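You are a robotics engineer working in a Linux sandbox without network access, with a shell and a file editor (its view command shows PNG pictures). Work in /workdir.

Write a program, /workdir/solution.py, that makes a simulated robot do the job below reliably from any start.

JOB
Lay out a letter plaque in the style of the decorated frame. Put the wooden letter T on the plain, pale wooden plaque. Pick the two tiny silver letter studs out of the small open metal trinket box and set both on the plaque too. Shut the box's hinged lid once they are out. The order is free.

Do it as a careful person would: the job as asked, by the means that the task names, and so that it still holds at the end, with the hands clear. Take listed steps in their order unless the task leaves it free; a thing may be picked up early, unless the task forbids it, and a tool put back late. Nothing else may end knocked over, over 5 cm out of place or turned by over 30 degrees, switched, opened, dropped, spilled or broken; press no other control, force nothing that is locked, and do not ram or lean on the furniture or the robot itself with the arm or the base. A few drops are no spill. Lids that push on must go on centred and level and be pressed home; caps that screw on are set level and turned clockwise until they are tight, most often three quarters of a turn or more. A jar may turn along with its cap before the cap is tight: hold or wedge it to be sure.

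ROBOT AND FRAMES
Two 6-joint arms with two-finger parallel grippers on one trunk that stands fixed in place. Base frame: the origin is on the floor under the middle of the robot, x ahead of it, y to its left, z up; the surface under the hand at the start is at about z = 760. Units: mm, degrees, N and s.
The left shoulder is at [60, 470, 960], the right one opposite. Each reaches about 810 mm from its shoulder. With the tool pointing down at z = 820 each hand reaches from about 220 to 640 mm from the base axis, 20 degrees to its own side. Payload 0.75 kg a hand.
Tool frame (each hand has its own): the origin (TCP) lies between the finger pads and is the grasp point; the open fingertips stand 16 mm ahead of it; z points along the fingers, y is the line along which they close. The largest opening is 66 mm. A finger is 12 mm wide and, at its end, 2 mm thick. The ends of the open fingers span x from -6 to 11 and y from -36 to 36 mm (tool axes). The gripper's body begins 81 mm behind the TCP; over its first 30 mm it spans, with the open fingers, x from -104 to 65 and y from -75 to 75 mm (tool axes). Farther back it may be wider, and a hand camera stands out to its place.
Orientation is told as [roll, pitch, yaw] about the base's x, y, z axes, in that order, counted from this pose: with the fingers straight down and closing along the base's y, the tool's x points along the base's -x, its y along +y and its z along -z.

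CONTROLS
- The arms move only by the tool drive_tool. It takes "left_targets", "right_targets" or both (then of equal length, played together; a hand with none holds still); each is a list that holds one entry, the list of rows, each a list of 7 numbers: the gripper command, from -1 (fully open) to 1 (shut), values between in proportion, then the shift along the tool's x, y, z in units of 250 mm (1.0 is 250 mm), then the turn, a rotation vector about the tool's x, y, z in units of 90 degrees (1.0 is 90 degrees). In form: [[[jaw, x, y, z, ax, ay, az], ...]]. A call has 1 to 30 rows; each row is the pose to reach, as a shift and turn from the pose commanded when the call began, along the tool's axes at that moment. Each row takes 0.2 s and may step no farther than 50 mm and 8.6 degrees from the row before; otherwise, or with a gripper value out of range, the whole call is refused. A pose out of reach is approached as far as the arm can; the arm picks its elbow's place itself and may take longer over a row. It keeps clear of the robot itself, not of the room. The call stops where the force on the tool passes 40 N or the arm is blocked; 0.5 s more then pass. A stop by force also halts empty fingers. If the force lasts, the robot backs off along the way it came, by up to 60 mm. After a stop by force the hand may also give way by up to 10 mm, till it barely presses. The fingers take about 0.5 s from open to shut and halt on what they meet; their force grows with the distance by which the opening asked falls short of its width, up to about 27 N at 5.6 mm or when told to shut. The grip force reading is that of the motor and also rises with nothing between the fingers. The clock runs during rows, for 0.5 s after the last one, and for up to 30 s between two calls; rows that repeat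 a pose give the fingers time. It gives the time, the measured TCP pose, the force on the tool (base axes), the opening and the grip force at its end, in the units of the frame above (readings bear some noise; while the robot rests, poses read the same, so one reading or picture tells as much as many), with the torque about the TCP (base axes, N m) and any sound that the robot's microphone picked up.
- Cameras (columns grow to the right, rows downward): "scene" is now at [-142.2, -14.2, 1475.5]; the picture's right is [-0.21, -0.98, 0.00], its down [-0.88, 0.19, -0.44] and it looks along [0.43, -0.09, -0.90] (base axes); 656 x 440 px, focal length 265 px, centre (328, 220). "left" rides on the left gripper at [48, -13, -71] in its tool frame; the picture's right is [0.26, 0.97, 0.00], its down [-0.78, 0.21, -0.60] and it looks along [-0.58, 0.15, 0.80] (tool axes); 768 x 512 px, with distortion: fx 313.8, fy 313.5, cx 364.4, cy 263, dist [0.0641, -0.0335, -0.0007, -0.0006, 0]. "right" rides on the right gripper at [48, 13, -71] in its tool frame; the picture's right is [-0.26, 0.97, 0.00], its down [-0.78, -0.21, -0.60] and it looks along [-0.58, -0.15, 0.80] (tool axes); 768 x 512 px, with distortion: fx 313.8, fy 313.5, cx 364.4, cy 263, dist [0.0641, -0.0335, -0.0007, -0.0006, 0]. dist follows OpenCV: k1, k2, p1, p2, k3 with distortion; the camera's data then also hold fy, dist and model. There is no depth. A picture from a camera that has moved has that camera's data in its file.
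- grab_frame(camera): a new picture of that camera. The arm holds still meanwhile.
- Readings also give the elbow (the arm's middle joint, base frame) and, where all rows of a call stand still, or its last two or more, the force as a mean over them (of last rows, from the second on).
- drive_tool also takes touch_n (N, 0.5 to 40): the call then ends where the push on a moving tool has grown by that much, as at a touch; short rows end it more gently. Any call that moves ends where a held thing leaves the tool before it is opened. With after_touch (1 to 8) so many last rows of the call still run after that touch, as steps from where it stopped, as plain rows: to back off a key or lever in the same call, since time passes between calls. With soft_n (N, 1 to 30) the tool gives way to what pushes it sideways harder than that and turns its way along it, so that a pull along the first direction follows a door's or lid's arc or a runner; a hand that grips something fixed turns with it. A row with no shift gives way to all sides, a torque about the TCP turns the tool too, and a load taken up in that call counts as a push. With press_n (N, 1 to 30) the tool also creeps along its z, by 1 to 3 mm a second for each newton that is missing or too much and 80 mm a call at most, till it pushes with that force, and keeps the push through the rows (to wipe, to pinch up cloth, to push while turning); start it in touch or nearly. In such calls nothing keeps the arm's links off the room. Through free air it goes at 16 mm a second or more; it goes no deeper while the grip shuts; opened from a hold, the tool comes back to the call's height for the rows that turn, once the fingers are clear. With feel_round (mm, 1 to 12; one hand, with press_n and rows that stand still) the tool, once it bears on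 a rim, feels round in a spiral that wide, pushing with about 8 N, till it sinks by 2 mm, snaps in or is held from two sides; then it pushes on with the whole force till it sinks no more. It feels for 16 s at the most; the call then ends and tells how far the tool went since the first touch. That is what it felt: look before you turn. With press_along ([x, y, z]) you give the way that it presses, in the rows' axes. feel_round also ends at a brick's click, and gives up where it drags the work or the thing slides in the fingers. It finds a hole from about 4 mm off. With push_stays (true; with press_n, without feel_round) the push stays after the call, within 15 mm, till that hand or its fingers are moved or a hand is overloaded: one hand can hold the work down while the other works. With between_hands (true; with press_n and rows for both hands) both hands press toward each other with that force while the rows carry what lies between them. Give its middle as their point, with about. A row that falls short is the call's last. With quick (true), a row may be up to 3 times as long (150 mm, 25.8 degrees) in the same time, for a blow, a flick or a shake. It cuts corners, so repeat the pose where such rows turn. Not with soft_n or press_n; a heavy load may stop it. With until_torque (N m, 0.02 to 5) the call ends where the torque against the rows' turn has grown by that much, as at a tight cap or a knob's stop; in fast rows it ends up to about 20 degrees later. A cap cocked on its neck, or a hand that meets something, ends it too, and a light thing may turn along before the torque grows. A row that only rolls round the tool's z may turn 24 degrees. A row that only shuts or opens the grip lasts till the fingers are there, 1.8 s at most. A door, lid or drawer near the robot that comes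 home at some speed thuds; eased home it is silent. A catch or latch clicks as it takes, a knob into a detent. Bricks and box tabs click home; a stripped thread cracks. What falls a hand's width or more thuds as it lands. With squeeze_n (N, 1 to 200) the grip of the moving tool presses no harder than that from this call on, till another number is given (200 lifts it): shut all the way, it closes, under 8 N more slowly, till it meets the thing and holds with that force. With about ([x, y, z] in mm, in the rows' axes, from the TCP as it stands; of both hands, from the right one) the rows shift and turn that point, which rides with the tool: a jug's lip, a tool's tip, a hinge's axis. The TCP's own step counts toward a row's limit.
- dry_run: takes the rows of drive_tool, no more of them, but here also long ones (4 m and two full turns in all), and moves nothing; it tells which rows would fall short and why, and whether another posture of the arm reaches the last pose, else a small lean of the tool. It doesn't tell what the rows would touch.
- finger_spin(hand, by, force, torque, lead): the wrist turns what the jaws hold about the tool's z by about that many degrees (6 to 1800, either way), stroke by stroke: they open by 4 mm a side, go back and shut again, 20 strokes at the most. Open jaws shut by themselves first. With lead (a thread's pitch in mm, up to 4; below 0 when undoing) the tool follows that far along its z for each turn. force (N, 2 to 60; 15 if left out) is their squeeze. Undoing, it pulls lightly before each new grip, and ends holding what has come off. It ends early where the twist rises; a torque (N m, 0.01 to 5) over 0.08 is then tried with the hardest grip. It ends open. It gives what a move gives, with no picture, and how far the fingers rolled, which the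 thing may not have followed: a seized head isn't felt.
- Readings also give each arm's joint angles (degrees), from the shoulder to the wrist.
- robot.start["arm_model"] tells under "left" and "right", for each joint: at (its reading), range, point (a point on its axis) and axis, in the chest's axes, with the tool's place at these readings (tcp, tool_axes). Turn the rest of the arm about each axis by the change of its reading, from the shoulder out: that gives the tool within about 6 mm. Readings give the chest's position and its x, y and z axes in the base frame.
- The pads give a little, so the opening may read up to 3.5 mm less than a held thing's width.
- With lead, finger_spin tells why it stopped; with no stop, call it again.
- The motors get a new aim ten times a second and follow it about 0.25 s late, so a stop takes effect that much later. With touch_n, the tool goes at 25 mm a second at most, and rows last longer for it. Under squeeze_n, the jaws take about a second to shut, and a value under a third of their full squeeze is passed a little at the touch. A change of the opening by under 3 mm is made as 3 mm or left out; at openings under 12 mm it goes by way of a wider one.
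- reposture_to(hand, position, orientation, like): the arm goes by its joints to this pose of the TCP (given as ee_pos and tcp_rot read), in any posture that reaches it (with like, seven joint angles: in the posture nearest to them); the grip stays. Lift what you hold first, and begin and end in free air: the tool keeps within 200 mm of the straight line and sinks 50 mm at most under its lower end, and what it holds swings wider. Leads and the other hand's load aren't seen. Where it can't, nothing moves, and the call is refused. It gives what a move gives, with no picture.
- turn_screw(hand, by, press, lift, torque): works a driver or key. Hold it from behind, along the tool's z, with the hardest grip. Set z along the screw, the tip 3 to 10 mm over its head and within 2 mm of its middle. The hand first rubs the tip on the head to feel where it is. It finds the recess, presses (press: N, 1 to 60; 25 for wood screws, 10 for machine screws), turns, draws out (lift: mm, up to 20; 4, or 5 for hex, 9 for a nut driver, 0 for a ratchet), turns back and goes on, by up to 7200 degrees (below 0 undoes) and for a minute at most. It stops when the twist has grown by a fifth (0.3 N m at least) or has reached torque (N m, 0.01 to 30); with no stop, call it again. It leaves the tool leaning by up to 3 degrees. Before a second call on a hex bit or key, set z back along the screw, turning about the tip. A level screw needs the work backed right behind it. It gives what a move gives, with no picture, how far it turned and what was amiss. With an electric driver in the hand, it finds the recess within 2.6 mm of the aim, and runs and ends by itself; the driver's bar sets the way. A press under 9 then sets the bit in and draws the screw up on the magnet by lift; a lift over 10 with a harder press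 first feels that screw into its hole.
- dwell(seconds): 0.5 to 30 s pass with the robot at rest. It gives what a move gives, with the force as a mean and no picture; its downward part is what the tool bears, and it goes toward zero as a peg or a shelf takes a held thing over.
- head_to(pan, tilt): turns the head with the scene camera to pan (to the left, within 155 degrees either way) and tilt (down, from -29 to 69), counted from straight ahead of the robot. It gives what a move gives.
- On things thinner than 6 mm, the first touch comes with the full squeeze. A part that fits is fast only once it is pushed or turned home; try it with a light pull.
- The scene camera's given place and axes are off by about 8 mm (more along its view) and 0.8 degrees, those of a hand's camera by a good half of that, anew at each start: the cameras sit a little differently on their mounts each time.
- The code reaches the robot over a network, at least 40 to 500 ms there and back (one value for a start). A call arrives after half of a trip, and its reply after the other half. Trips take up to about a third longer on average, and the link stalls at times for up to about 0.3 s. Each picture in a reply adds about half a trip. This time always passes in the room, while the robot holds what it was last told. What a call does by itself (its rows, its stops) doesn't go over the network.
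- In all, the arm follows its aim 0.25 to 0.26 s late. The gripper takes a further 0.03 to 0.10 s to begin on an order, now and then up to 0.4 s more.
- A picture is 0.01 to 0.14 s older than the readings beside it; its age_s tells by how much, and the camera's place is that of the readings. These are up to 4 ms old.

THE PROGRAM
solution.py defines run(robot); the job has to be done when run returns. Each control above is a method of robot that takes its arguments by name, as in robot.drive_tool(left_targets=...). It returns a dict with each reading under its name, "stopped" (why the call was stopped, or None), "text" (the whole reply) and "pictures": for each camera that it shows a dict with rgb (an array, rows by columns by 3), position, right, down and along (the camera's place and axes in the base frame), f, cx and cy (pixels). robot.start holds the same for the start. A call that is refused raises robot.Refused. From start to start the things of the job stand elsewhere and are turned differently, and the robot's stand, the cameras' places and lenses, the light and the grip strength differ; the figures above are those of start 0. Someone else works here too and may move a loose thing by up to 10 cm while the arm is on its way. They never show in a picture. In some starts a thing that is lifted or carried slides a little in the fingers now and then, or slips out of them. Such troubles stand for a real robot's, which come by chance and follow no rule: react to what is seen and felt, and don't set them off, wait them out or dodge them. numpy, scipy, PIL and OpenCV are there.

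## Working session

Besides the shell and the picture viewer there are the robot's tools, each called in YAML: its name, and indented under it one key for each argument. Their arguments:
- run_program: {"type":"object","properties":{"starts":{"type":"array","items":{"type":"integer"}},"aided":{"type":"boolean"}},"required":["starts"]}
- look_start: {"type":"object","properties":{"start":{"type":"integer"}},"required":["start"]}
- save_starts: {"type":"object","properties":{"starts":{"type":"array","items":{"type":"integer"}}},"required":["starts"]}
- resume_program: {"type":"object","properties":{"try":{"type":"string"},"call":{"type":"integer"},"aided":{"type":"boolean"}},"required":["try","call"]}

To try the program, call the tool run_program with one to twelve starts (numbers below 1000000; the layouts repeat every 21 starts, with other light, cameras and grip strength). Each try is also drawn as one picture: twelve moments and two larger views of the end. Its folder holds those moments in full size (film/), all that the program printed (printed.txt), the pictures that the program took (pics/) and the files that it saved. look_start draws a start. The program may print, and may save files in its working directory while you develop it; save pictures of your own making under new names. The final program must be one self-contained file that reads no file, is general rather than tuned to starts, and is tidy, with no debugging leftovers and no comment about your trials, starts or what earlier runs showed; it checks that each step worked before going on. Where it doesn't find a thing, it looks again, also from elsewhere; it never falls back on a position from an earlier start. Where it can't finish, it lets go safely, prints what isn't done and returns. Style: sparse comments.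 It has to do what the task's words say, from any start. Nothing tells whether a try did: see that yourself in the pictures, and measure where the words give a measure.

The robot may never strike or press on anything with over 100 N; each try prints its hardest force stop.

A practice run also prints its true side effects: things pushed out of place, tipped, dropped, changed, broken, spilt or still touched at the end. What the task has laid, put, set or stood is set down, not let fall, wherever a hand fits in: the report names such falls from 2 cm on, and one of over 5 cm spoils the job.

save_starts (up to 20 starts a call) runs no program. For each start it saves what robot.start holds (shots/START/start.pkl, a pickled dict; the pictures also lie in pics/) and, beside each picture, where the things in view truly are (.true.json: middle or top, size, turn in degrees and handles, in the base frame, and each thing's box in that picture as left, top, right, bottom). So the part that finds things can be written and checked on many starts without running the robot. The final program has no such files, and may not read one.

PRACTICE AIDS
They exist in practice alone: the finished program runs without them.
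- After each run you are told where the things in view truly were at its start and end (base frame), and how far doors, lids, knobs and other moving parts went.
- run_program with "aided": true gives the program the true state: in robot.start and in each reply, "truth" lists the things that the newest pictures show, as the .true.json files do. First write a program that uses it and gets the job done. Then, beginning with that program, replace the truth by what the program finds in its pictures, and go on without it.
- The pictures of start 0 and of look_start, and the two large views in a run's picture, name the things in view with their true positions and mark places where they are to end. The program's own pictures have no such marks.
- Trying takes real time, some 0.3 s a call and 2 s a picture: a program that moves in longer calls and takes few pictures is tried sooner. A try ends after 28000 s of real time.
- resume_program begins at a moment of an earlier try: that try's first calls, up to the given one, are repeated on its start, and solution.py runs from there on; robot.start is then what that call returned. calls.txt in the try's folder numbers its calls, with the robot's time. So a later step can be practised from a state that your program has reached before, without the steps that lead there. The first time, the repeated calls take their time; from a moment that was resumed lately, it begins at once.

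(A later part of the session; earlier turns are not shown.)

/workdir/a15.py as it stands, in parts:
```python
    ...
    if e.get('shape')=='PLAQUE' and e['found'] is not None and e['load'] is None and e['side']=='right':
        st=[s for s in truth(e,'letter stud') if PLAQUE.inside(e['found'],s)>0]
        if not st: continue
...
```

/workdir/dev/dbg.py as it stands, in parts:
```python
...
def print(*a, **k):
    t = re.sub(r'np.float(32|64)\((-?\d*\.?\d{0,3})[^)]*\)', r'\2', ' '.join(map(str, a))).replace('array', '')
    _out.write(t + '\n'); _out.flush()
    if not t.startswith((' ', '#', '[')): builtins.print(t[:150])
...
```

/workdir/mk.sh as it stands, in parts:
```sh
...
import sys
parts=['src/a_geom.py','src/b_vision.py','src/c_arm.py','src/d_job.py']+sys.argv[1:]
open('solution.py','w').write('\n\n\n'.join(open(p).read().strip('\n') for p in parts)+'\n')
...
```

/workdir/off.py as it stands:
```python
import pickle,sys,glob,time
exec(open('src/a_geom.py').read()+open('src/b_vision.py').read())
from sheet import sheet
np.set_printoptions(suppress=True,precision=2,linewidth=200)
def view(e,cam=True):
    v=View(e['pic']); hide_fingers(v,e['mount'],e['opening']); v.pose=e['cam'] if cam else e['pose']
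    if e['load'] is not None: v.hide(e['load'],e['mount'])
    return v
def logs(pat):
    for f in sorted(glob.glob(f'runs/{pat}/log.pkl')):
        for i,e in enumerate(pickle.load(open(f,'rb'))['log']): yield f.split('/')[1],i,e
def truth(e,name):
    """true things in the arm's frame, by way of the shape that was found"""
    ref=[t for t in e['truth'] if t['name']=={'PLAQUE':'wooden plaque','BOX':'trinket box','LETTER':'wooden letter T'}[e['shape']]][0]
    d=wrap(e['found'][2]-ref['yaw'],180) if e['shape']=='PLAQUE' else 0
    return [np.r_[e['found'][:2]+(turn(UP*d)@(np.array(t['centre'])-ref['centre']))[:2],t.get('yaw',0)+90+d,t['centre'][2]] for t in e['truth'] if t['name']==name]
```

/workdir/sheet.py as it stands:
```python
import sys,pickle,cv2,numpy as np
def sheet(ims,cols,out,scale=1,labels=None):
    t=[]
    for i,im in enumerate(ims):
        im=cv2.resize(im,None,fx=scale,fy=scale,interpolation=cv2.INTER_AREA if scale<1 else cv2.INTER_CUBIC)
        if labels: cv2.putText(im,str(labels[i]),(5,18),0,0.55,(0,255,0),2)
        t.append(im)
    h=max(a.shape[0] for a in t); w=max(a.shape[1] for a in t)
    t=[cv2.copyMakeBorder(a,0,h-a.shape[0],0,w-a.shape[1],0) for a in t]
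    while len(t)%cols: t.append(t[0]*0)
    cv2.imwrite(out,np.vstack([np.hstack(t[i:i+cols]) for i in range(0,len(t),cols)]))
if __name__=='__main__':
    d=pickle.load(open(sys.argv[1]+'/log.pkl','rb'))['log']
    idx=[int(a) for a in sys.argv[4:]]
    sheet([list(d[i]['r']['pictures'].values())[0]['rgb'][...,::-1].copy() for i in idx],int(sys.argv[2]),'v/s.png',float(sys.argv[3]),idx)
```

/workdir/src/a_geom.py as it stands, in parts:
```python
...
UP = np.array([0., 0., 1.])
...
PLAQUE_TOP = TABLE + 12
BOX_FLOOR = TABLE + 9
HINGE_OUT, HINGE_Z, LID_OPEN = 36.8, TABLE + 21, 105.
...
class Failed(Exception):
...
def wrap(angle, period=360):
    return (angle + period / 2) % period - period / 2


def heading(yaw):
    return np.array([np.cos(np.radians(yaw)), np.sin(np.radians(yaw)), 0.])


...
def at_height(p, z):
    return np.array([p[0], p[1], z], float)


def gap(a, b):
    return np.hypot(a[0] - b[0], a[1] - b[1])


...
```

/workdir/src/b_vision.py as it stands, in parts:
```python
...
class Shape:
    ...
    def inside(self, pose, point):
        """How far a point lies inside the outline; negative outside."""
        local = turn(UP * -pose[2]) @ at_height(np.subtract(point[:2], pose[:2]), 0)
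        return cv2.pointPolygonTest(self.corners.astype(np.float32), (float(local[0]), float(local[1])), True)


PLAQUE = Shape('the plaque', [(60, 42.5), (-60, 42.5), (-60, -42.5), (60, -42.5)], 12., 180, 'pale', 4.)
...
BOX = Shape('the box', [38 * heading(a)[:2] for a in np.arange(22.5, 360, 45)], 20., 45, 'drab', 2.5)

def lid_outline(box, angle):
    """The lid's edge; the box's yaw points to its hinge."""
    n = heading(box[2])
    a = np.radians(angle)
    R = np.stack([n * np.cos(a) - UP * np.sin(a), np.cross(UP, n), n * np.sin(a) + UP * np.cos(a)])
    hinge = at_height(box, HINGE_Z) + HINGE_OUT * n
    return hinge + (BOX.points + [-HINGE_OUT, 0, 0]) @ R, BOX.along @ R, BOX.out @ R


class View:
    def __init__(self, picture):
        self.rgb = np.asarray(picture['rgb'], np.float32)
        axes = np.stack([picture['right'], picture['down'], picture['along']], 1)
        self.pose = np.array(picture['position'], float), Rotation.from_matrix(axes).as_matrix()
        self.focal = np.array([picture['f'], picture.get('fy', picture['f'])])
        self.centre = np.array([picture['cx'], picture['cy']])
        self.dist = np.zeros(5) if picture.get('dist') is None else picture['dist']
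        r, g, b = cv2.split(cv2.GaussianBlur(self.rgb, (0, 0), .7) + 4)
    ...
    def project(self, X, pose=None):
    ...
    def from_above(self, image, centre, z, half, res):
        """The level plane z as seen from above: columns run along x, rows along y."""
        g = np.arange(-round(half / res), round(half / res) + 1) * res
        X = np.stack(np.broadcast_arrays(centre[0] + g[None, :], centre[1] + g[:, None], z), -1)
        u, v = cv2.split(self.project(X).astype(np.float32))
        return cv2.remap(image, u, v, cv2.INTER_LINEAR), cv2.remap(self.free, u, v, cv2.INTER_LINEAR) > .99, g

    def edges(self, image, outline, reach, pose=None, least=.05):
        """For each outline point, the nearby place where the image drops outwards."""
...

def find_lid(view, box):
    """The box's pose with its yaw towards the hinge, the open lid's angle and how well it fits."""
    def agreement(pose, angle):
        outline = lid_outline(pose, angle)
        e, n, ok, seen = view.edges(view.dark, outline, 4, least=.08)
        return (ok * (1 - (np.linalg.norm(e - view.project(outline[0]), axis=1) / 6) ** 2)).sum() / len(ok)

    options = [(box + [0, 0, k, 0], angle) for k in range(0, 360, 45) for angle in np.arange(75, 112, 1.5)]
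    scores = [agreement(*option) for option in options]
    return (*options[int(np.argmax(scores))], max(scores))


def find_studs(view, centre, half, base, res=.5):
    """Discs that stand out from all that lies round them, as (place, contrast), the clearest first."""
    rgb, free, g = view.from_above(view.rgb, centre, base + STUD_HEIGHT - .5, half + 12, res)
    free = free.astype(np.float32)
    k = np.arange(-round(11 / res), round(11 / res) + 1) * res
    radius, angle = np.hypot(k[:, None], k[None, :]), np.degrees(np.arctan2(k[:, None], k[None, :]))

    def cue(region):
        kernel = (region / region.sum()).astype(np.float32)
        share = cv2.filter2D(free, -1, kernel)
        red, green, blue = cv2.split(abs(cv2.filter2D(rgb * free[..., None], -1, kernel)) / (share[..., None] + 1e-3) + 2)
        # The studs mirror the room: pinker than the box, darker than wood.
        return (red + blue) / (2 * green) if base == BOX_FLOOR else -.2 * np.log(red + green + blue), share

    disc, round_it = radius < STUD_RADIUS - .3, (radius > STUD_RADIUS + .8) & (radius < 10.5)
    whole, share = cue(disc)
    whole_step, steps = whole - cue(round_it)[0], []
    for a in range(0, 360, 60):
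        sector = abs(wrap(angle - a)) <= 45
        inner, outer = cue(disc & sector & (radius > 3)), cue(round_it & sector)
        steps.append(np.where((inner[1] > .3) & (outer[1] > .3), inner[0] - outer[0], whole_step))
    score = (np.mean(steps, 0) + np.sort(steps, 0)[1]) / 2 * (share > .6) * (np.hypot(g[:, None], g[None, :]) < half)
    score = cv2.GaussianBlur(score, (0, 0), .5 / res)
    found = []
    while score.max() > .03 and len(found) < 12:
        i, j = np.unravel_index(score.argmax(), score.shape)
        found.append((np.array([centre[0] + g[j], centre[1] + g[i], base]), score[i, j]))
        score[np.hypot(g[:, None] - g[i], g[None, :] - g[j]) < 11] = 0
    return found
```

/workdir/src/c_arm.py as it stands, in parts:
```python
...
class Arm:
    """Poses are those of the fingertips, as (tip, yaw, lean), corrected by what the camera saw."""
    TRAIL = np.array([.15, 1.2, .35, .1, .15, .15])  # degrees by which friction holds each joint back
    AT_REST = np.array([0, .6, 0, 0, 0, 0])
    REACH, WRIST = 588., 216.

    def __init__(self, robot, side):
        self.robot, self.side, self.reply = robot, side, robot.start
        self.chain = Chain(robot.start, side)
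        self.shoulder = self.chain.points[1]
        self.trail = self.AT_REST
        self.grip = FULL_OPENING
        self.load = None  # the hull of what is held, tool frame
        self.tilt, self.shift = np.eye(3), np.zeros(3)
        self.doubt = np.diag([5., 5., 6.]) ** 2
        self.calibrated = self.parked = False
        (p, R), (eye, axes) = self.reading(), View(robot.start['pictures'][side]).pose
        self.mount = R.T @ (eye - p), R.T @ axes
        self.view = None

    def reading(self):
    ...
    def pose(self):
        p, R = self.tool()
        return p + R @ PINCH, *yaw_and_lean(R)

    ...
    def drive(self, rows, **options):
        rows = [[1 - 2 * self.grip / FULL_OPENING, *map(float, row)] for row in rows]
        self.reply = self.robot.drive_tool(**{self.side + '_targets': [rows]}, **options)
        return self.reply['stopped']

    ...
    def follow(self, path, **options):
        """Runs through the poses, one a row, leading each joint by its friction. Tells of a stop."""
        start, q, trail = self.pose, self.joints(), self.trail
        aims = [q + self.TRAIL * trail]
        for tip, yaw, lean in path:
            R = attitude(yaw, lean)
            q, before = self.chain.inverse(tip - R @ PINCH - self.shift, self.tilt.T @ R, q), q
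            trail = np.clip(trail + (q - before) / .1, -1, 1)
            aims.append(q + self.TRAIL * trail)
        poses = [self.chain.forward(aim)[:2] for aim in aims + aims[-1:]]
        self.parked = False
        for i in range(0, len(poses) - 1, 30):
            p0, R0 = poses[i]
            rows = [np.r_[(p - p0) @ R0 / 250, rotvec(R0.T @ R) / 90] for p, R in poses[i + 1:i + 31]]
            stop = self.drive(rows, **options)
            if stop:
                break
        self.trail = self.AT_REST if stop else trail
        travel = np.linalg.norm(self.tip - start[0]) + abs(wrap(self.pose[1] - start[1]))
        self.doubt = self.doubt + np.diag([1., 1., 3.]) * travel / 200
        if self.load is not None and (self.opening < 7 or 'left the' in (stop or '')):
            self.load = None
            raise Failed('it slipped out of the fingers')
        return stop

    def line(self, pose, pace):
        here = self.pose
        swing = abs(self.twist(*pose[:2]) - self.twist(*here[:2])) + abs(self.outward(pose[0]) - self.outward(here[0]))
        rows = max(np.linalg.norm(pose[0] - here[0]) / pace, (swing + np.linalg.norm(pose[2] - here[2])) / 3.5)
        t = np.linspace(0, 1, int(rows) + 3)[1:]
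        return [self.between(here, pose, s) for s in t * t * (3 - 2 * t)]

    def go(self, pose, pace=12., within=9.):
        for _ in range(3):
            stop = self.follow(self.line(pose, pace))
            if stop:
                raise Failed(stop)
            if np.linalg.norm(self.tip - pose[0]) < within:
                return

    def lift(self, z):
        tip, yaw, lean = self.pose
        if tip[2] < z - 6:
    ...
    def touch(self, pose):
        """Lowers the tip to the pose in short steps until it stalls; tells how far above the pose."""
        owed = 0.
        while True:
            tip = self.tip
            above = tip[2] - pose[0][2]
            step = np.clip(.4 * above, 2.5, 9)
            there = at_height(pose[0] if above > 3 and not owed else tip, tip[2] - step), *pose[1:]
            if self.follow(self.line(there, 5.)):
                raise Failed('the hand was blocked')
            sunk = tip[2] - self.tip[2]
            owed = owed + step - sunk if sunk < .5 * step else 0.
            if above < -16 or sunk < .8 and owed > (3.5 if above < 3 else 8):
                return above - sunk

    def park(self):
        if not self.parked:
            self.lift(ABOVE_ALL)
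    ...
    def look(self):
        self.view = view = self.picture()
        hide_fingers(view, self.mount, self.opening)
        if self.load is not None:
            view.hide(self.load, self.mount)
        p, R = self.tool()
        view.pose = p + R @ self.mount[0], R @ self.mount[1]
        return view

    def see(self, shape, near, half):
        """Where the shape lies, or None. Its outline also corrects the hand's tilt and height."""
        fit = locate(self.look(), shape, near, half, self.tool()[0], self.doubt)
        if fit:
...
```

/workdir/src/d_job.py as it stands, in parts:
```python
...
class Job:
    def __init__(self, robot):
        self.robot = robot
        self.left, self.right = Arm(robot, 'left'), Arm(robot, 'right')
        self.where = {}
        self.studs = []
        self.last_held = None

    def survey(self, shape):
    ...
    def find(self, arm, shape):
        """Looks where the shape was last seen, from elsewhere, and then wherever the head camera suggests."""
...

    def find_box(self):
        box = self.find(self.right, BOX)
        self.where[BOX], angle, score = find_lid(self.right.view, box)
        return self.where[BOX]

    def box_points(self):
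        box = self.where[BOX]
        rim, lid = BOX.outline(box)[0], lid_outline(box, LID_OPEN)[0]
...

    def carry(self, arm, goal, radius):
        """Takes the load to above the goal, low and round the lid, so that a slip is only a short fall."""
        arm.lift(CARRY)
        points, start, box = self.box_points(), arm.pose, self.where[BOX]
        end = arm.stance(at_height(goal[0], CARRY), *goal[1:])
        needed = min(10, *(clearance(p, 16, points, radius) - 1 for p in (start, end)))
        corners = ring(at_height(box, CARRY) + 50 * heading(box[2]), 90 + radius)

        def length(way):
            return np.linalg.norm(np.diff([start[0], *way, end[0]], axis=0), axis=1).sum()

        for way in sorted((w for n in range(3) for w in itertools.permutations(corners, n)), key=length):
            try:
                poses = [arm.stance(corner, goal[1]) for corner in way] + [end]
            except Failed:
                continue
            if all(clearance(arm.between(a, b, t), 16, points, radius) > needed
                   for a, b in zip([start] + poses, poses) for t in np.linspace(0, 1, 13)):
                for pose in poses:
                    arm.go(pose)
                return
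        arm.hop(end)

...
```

View /workdir/v/s.png

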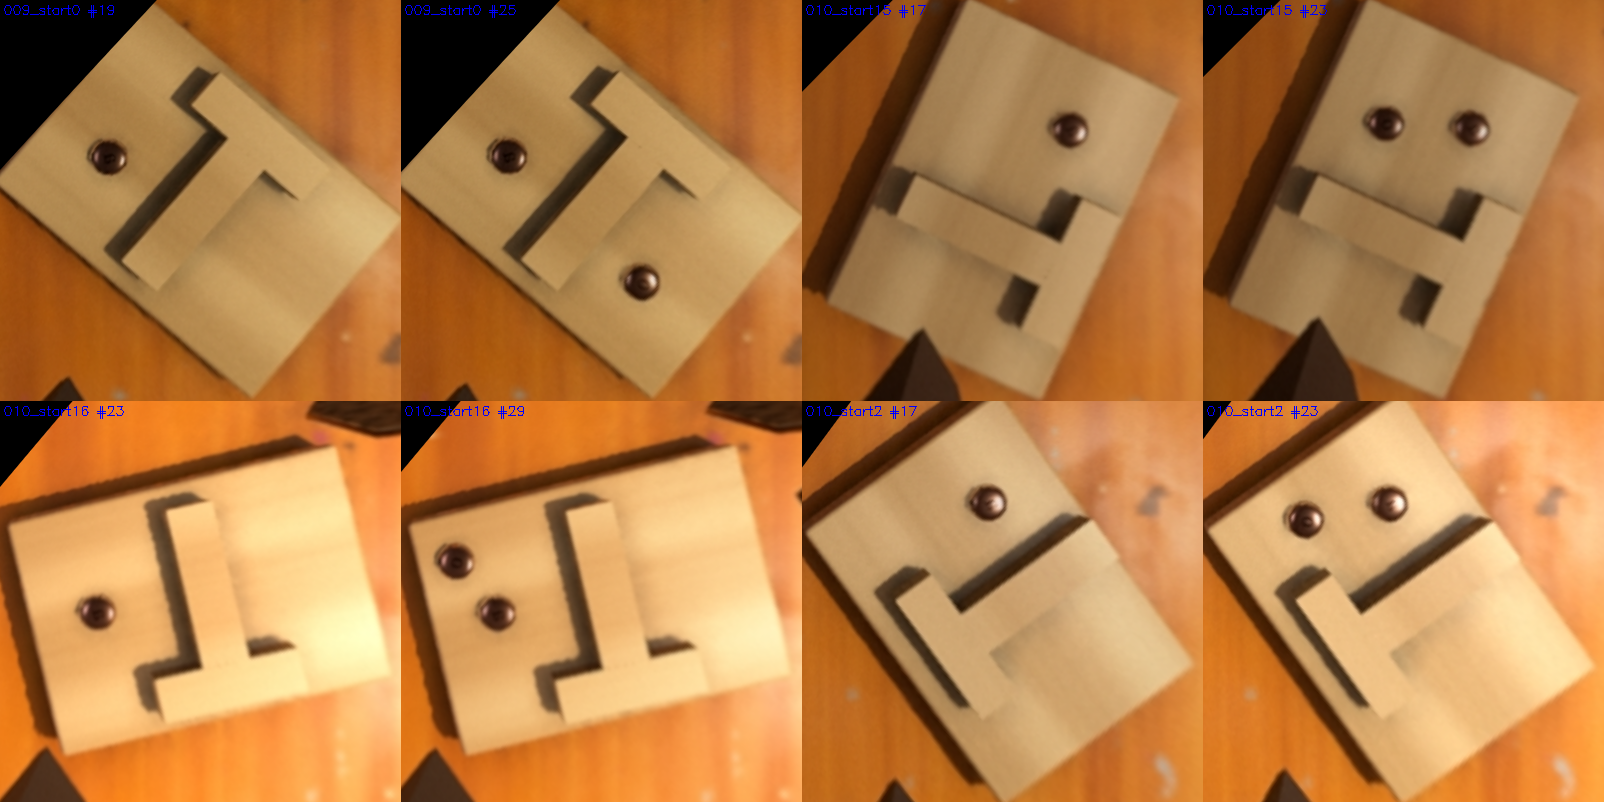

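```bash
cd /workdir && cat > a16.py <<'E'
from off import *
src=open('src/b_vision.py').read()
old="return (red + blue) / (2 * green) if base == BOX_FLOOR else -.2 * np.log(red + green + blue), share"
assert old in src
fs={}
for n,c in dict(pink='(red + blue) / (2 * green)',dark='-.2 * np.log(red + green + blue)',bg='blue/green').items():
    g=dict(globals()); exec(src[src.index('def find_studs'):].replace(old,'return '+c+', share'),g); fs[n]=g['find_studs']
for r,i,e in logs(sys.argv[1]):
    if e.get('shape')=='PLAQUE' and e['found'] is not None and e['load'] is None and e['side']=='right' and i>5:
        st=[s for s in truth(e,'letter stud') if PLAQUE.inside(e['found'],s)>0]
        v=view(e); out=[]
        for n,f in fs.items():
            res=f(v,e['found'],75,PLAQUE_TOP)
            t=[c for p,c in res if any(gap(p,s)<5 for s in st)]
            o=[c for p,c in res if not any(gap(p,s)<5 for s in st) and PLAQUE.inside(e['found'],p)>-3]
            out.append(f'{n} T{np.round(t,2)} F{max(o,default=0):.2f}')
        cols=[v.from_above(v.rgb,s,PLAQUE_TOP+2.5,4,.5)[0].mean((0,1)).round() for s in st]
        print(r,i,*out,*cols)
E
python a16.py '0[01][089]_*'
```

```text
009_start0 13 pink T[] F0.00 dark T[] F0.09 bg T[] F0.07
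009_start0 19 pink T[0.13] F0.05 dark T[0.16] F0.09 bg T[0.03] F0.07 [57. 35. 22.]
009_start0 25 pink T[0.14 0.11] F0.00 dark T[0.16 0.13] F0.09 bg T[0.04 0.04] F0.07 [61. 38. 24.] [83. 56. 38.]
009_start12 13 pink T[] F0.05 dark T[] F0.04 bg T[] F0.11
010_start12 15 pink T[] F0.05 dark T[] F0.03 bg T[] F0.10
010_start15 11 pink T[] F0.00 dark T[] F0.14 bg T[] F0.10
010_start15 17 pink T[0.1] F0.00 dark T[0.11] F0.14 bg T[] F0.09 [73. 46. 32.]
010_start15 23 pink T[0.12 0.1 ] F0.04 dark T[0.14 0.11] F0.13 bg T[] F0.09 [71. 44. 30.] [55. 32. 21.]
010_start16 17 pink T[] F0.00 dark T[] F0.08 bg T[] F0.06
010_start16 23 pink T[0.12] F0.00 dark T[0.14] F0.08 bg T[0.04] F0.07 [94. 56. 36.]
010_start16 29 pink T[0.14 0.12] F0.00 dark T[0.15 0.13] F0.07 bg T[0.04] F0.09 [83. 49. 32.] [79. 47. 31.]
010_start2 11 pink T[] F0.00 dark T[] F0.08 bg T[] F0.09
010_start2 17 pink T[0.11] F0.00 dark T[0.13] F0.09 bg T[] F0.10 [115.  81.  64.]
010_start2 23 pink T[0.11 0.1 ] F0.00 dark T[0.14 0.13] F0.09 bg T[] F0.09 [133.  98.  77.] [103.  70.  52.]
```

```bash
cd /workdir && cp -r src src_v10 && python - <<'P'
import re
p='src/c_arm.py'; s=open(p).read()
s=s.replace("    REACH, WRIST = 588., 216.\n","    REACH, WRIST = 566., 216.  # with a straighter elbow, friction reads as a large force\n")
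s=s.replace('''        if self.load is not None and (self.opening < 7 or 'left the' in (stop or '')):
            self.load = None
            raise Failed('it slipped out of the fingers')
        return stop
''','''        if self.load is not None:
            if stop:
                self.drive(np.zeros((4, 6)))
            self.last_held = self.tip
            if self.opening < 7:
                self.load = None
                raise Failed('it slipped out of the fingers')
        return stop
''')
s=s.replace('''            stop = self.follow(self.line(pose, pace))
            if stop:
                raise Failed(stop)
            if np.linalg.norm(self.tip - pose[0]) < within:
                return
''','''            stop = self.follow(self.line(pose, pace))
            if stop:
                pace /= 2
            elif np.linalg.norm(self.tip - pose[0]) < within:
                return
        if stop:
            raise Failed('the hand was blocked')
''')
s=s.replace('''        owed = 0.
        while True:
            tip = self.tip
            above = tip[2] - pose[0][2]
''','''        owed, corner = 0., 5 * np.sin(np.radians(np.linalg.norm(pose[2])))
        for _ in range(30):
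            tip = self.tip
            above = tip[2] - corner - pose[0][2]
''')
s=s.replace('''            if self.follow(self.line(there, 5.)):
                raise Failed('the hand was blocked')
            sunk''','''            self.follow(self.line(there, 5.))
            sunk''')
s=s.replace('''                return above - sunk

''','''                return above - sunk
        raise Failed('the hand did not come down')

''')
s=s.replace("        self.view = None\n","        self.view = self.last_held = None\n")
open(p,'w').write(s)
P
grep -n "touch " runs/010_*/dbg.txt | cut -c1-100; grep -n " lid" runs/010_*/dbg.txt | cut -c1-120
cat > a17.py <<'E'
from off import *
ims=[]
for f in sorted(glob.glob(f'runs/{sys.argv[1]}/log.pkl')):
    L=pickle.load(open(f,'rb'))['log']
    e=L[-1]
    if e.get('shape') is not None: continue
    b=[x for x in L if x.get('shape')=='BOX'][-1]
    v=view(e); print(f, find_lid(v,b['found']), find_lid(view(b),b['found']))
    ims+= [b['pic']['rgb'][60:360,230:530,::-1].copy(), e['pic']['rgb'][60:360,230:530,::-1].copy()]
sheet(ims,4,'v/s.png',1.3)
E
python a17.py '0[01][09]_*'
```

```text
runs/010_start12/dbg.txt:53: touch -0.8 xy [1.6 0.8]
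runs/010_start12/dbg.txt:65: touch 1.3 xy [ 1.8 -2.5]
runs/010_start12/dbg.txt:100: touch 0.2 xy [1.  0.4]
runs/010_start12/dbg.txt:113: touch 2.7 xy [0.5 0.7]
runs/010_start15/dbg.txt:40: touch -1.3 xy [-0.7  0.3]
runs/010_start15/dbg.txt:52: touch 1.3 xy [ 0.7 -2.3]
runs/010_start15/dbg.txt:84: touch 0.6 xy [0.8 0.7]
runs/010_start15/dbg.txt:97: touch -0.1 xy [0.6 0.8]
runs/010_start15/dbg.txt:124: touch 0.6 xy [0.8 0.9]
runs/010_start15/dbg.txt:136: touch 0.2 xy [1.  1.7]
runs/010_start15/dbg.txt:159: touch 3.7 xy [2.8 2.5]
runs/010_start16/dbg.txt:55: touch -0.7 xy [ 0.6 -1.9]
runs/010_start16/dbg.txt:67: touch 0.3 xy [ 1.9 -1.3]
runs/010_start16/dbg.txt:99: touch 0.1 xy [ 0.7 -0.7]
runs/010_start16/dbg.txt:112: touch 1.3 xy [0.7 0.7]
runs/010_start16/dbg.txt:139: touch -0.0 xy [1.1 2. ]
runs/010_start16/dbg.txt:151: touch -0.3 xy [0.3 1.1]
runs/010_start16/dbg.txt:173: touch 2.7 xy [-0.  -0.7]
runs/010_start2/dbg.txt:39: touch -0.0 xy [-0.1  0.4]
runs/010_start2/dbg.txt:51: touch 1.8 xy [ 3.7 -2.2]
runs/010_start2/dbg.txt:84: touch 0.3 xy [-0.1 -1. ]
runs/010_start2/dbg.txt:96: touch 2.1 xy [1.8 0.5]
runs/010_start2/dbg.txt:122: touch 0.5 xy [0.5 1.5]
runs/010_start2/dbg.txt:135: touch 1.9 xy [2.2 1.6]
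runs/010_start2/dbg.txt:159: touch 5.4 xy [3.2 2.6]
runs/010_start12/dbg.txt:13: lid (([ 452.8, -103.9,   68.3,  760. ]), 111.0, 0.552)
runs/010_start12/dbg.txt:84: lid (([ 450.5, -101.3,   67.3,  760. ]), 111.0, 0.571)
runs/010_start15/dbg.txt:13: lid (([ 381.6, -199. ,   66.8,  760. ]), 111.0, 0.546)
runs/010_start15/dbg.txt:67: lid (([ 380. , -198.6,   66.8,  760. ]), 111.0, 0.484)
runs/010_start15/dbg.txt:107: lid (([ 382. , -199.3,   65.6,  760. ]), 111.0, 0.479)
runs/010_start15/dbg.txt:146: lid (([ 384.4, -201.1,   65.6,  760. ]), 111.0, 0.492)
runs/010_start16/dbg.txt:28: lid (([430.6, -98.7,  66.5, 760. ]), 111.0, 0.639)
runs/010_start16/dbg.txt:82: lid (([ 433.3, -100.5,   66.9,  760. ]), 111.0, 0.662)
runs/010_start16/dbg.txt:122: lid (([ 437.8, -102. ,   66.7,  760. ]), 111.0, 0.631)
runs/010_start16/dbg.txt:161: lid (([ 441.1, -103.3,   67.8,  760. ]), 111.0, 0.547)
runs/010_start2/dbg.txt:13: lid (([ 465.6, -190.9,   67. ,  760. ]), 111.0, 0.673)
runs/010_start2/dbg.txt:67: lid (([ 465.7, -190.7,   67. ,  760. ]), 111.0, 0.524)
runs/010_start2/dbg.txt:106: lid (([ 470.2, -191. ,   66.6,  760. ]), 111.0, 0.649)
runs/010_start2/dbg.txt:146: lid (([ 473.2, -191.6,   66.4,  760. ]), 111.0, 0.596)
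runs/009_start0/log.pkl (array([ 394.54, -112.59,  151.26,  760.  ]), np.float64(93.0), np.float64(0.2650346718614298)) (array([ 394.54, -112.59,   61.26,  760.  ]), np.float64(111.0), np.float64(0.5360009098968487))
runs/009_start12/log.pkl (array([ 453.99, -104.21,   67.37,  760.  ]), np.float64(105.0), np.float64(0.1759253887082933)) (array([ 453.99, -104.21,   67.37,  760.  ]), np.float64(99.0), np.float64(0.1478824444541961))
runs/010_start15/log.pkl (array([ 384.41, -201.13,  290.57,  760.  ]), np.float64(81.0), np.float64(0.21784283323948098)) (array([ 384.41, -201.13,   65.57,  760.  ]), np.float64(111.0), np.float64(0.49289404140022225))
runs/010_start16/log.pkl (array([ 441.12, -103.32,   67.84,  760.  ]), np.float64(76.5), np.float64(0.3281316283298823)) (array([ 441.12, -103.32,   67.84,  760.  ]), np.float64(111.0), np.float64(0.5473931584537942))
runs/010_start2/log.pkl (array([ 473.23, -191.61,  291.43,  760.  ]), np.float64(79.5), np.float64(0.27033105743116415)) (array([ 473.23, -191.61,   66.43,  760.  ]), np.float64(111.0), np.float64(0.5964954160085186))
```

View /workdir/v/s.png

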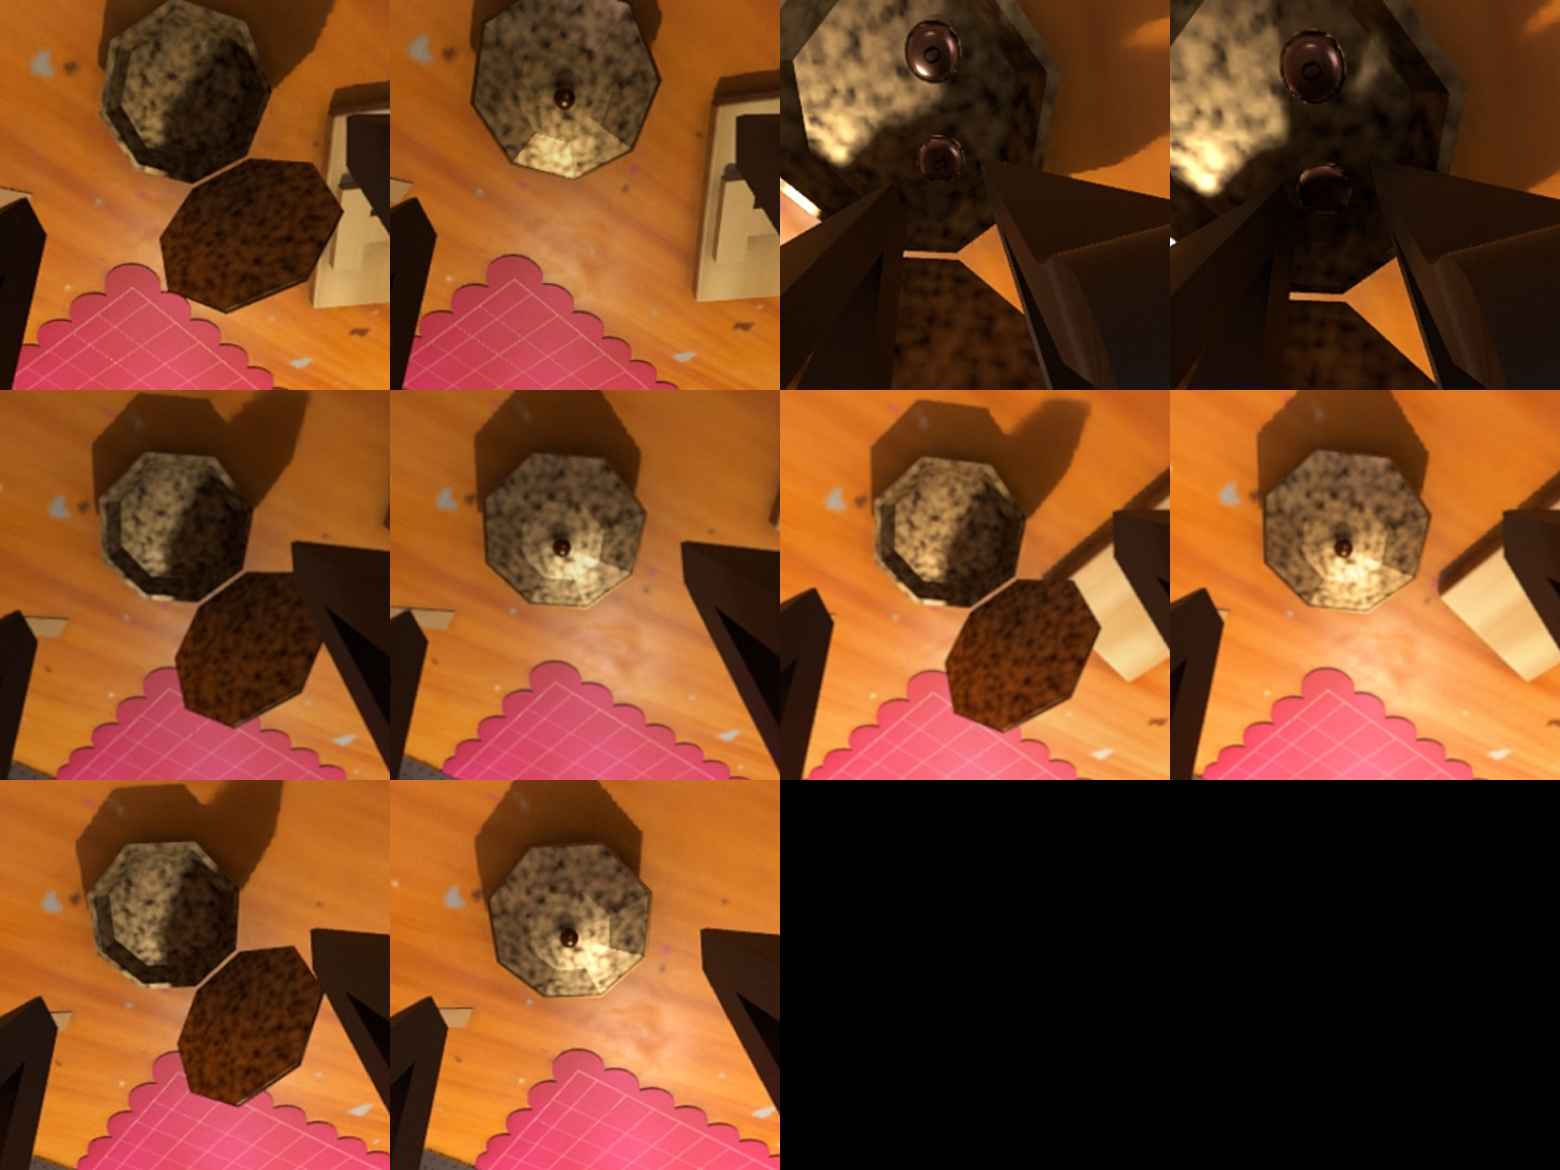

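```bash
cd /workdir && cat > a18.py <<'E'
from off import *
from scipy.optimize import minimize
D=[];S=[]
for f in sorted(glob.glob(f'runs/0[01][089]_*/log.pkl')):
    L=pickle.load(open(f,'rb'))['log']
    B=[x for x in L if x.get('shape')=='BOX' and x['found'] is not None and x['tool'][0][2]>880]
    for b in B:
        v=view(b); p=b['found'].copy(); p[2]=67.5+wrap(p[2]-67.5,45); D.append((v,p))
    if L[-1].get('shape') is None and L[-1]['tool'][0][2]>880: S.append((view(L[-1]),p))
print(len(D),len(S))
def outline(box,angle,al,no,sc):
    n = heading(box[2]); a = np.radians(angle)
    R = np.stack([n * np.cos(a) - UP * np.sin(a), np.cross(UP, n), n * np.sin(a) + UP * np.cos(a)])
    hinge = at_height(box, HINGE_Z) + HINGE_OUT * n
    return hinge + (BOX.points*sc + [-HINGE_OUT+al, 0, no]) @ R, BOX.along @ R, BOX.out @ R
def agr(v,p,x,angle=105,reach=4):
    o=outline(p,angle,*x); e,n,ok,seen=v.edges(v.dark,o,reach,least=.08)
    return (ok * (1 - (np.linalg.norm(e - v.project(o[0]), axis=1) / 6) ** 2)).sum() / len(ok)
r=minimize(lambda x:-np.mean([agr(v,p,x) for v,p in D]),[0,2,1.0],method='Nelder-Mead',options=dict(initial_simplex=[[0,2,1],[2,2,1],[0,4,1],[0,2,1.04]],maxfev=150))
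print(r.x,r.fun)
print(np.array([agr(v,p,r.x) for v,p in D]))
print('shut same',np.array([max(agr(v,p,r.x,a) for a in range(99,112,2)) for v,p in S]))
print('shut any',np.array([max(agr(v,p+[0,0,k,0],r.x,a) for a in range(99,112,2) for k in range(0,360,45)) for v,p in S]))
print('open other',np.array([max(agr(v,p+[0,0,k,0],r.x,a) for a in range(99,112,2) for k in range(45,360,45)) for v,p in D]))
E
python a18.py
```

```text
Traceback (most recent call last):
  File "/workdir/a18.py", line 9, in <module>
    if L[-1].get('shape') is None and L[-1]['tool'][0][2]>880: S.append((view(L[-1]),p))
       ~^^^^
IndexError: list index out of range
```

```bash
cd /workdir && sed -i "s/    B=\[x for x in L if/    if not L: continue\n    B=[x for x in L if/" a18.py && python a18.py
```

```text
20 4
[-5.23 -2.73  1.05] -0.885232282764911
[0.98 0.97 0.99 0.95 0.83 0.81 0.97 0.86 0.81 0.75 0.75 0.78 0.89 0.93 0.95 0.94 0.94 0.8  0.92 0.88]
shut same [0.24 0.07 0.14 0.09]
shut any [0.24 0.12 0.16 0.11]
open other [0.21 0.19 0.21 0.13 0.23 0.16 0.27 0.26 0.24 0.23 0.25 0.2  0.25 0.27 0.27 0.25 0.21 0.19 0.18 0.2 ]
```

```bash
cd /workdir && python - <<'P'
p='src/b_vision.py'; s=open(p).read()
a=s.index('def lid_outline'); b=s.index('class View')
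s=s[:a]+'''def lid_outline(box, angle=LID_OPEN):
    """The open lid's edge; the box's yaw points to its hinge."""
    n = heading(box[2])
    cos, sin = heading(angle)[:2]
    R = np.stack([n * cos - UP * sin, np.cross(UP, n), n * sin + UP * cos])
    hinge = at_height(box, HINGE_Z) + HINGE_OUT * n
    return hinge + (1.05 * BOX.points - [42, 0, 2.7]) @ R, BOX.along @ R, BOX.out @ R


'''+s[b:]
a=s.index('def find_lid'); b=s.index('def find_studs')
s=s[:a]+'''def find_lid(view, box):
    """The box's pose with its yaw towards the hinge, or None if no open lid shows."""
    def agreement(pose, angle):
        outline = lid_outline(pose, angle)
        e, _, ok, _ = view.edges(view.dark, outline, 4, least=.08)
        return (ok * (1 - (np.linalg.norm(e - view.project(outline[0]), axis=1) / 6) ** 2)).mean()

    poses = [box + [0, 0, k, 0] for k in range(0, 360, 45)]
    scores = [max(agreement(pose, angle) for angle in range(75, 112, 2)) for pose in poses]
    return poses[np.argmax(scores)] if max(scores) > .48 else None


'''+s[b:]
s=s.replace('''        # The studs mirror the room: pinker than the box, darker than wood.
        return (red + blue) / (2 * green) if base == BOX_FLOOR else -.2 * np.log(red + green + blue), share
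''','''        # The studs mirror the room: pinker than the box, and darker too than wood.
        return (red + blue) / (2 * green) - .1 * np.log(red + green + blue) * (base != BOX_FLOOR), share
''')
open(p,'w').write(s)

p='src/d_job.py'; s=open(p).read()
s=s.replace('''        self.studs = []
        self.last_held = None
''','''        self.studs = []
        self.lid_shut = False
''')
a=s.index('    def find_box'); b=s.index('    def carry')
s=s[:a]+'''    def find_box(self):
        """The box's pose, and whether its lid stands open."""
        arm = self.right
        box = find_lid(arm.view, self.find(arm, BOX)) 
        XXX

'''+s[b:]
open('/tmp/x','w').write(s)
P
python - <<'P'
import re
s=open('/workdir/src/d_job.py').read()
print(s.index('def find_box'))
P
```

```text
3647
```

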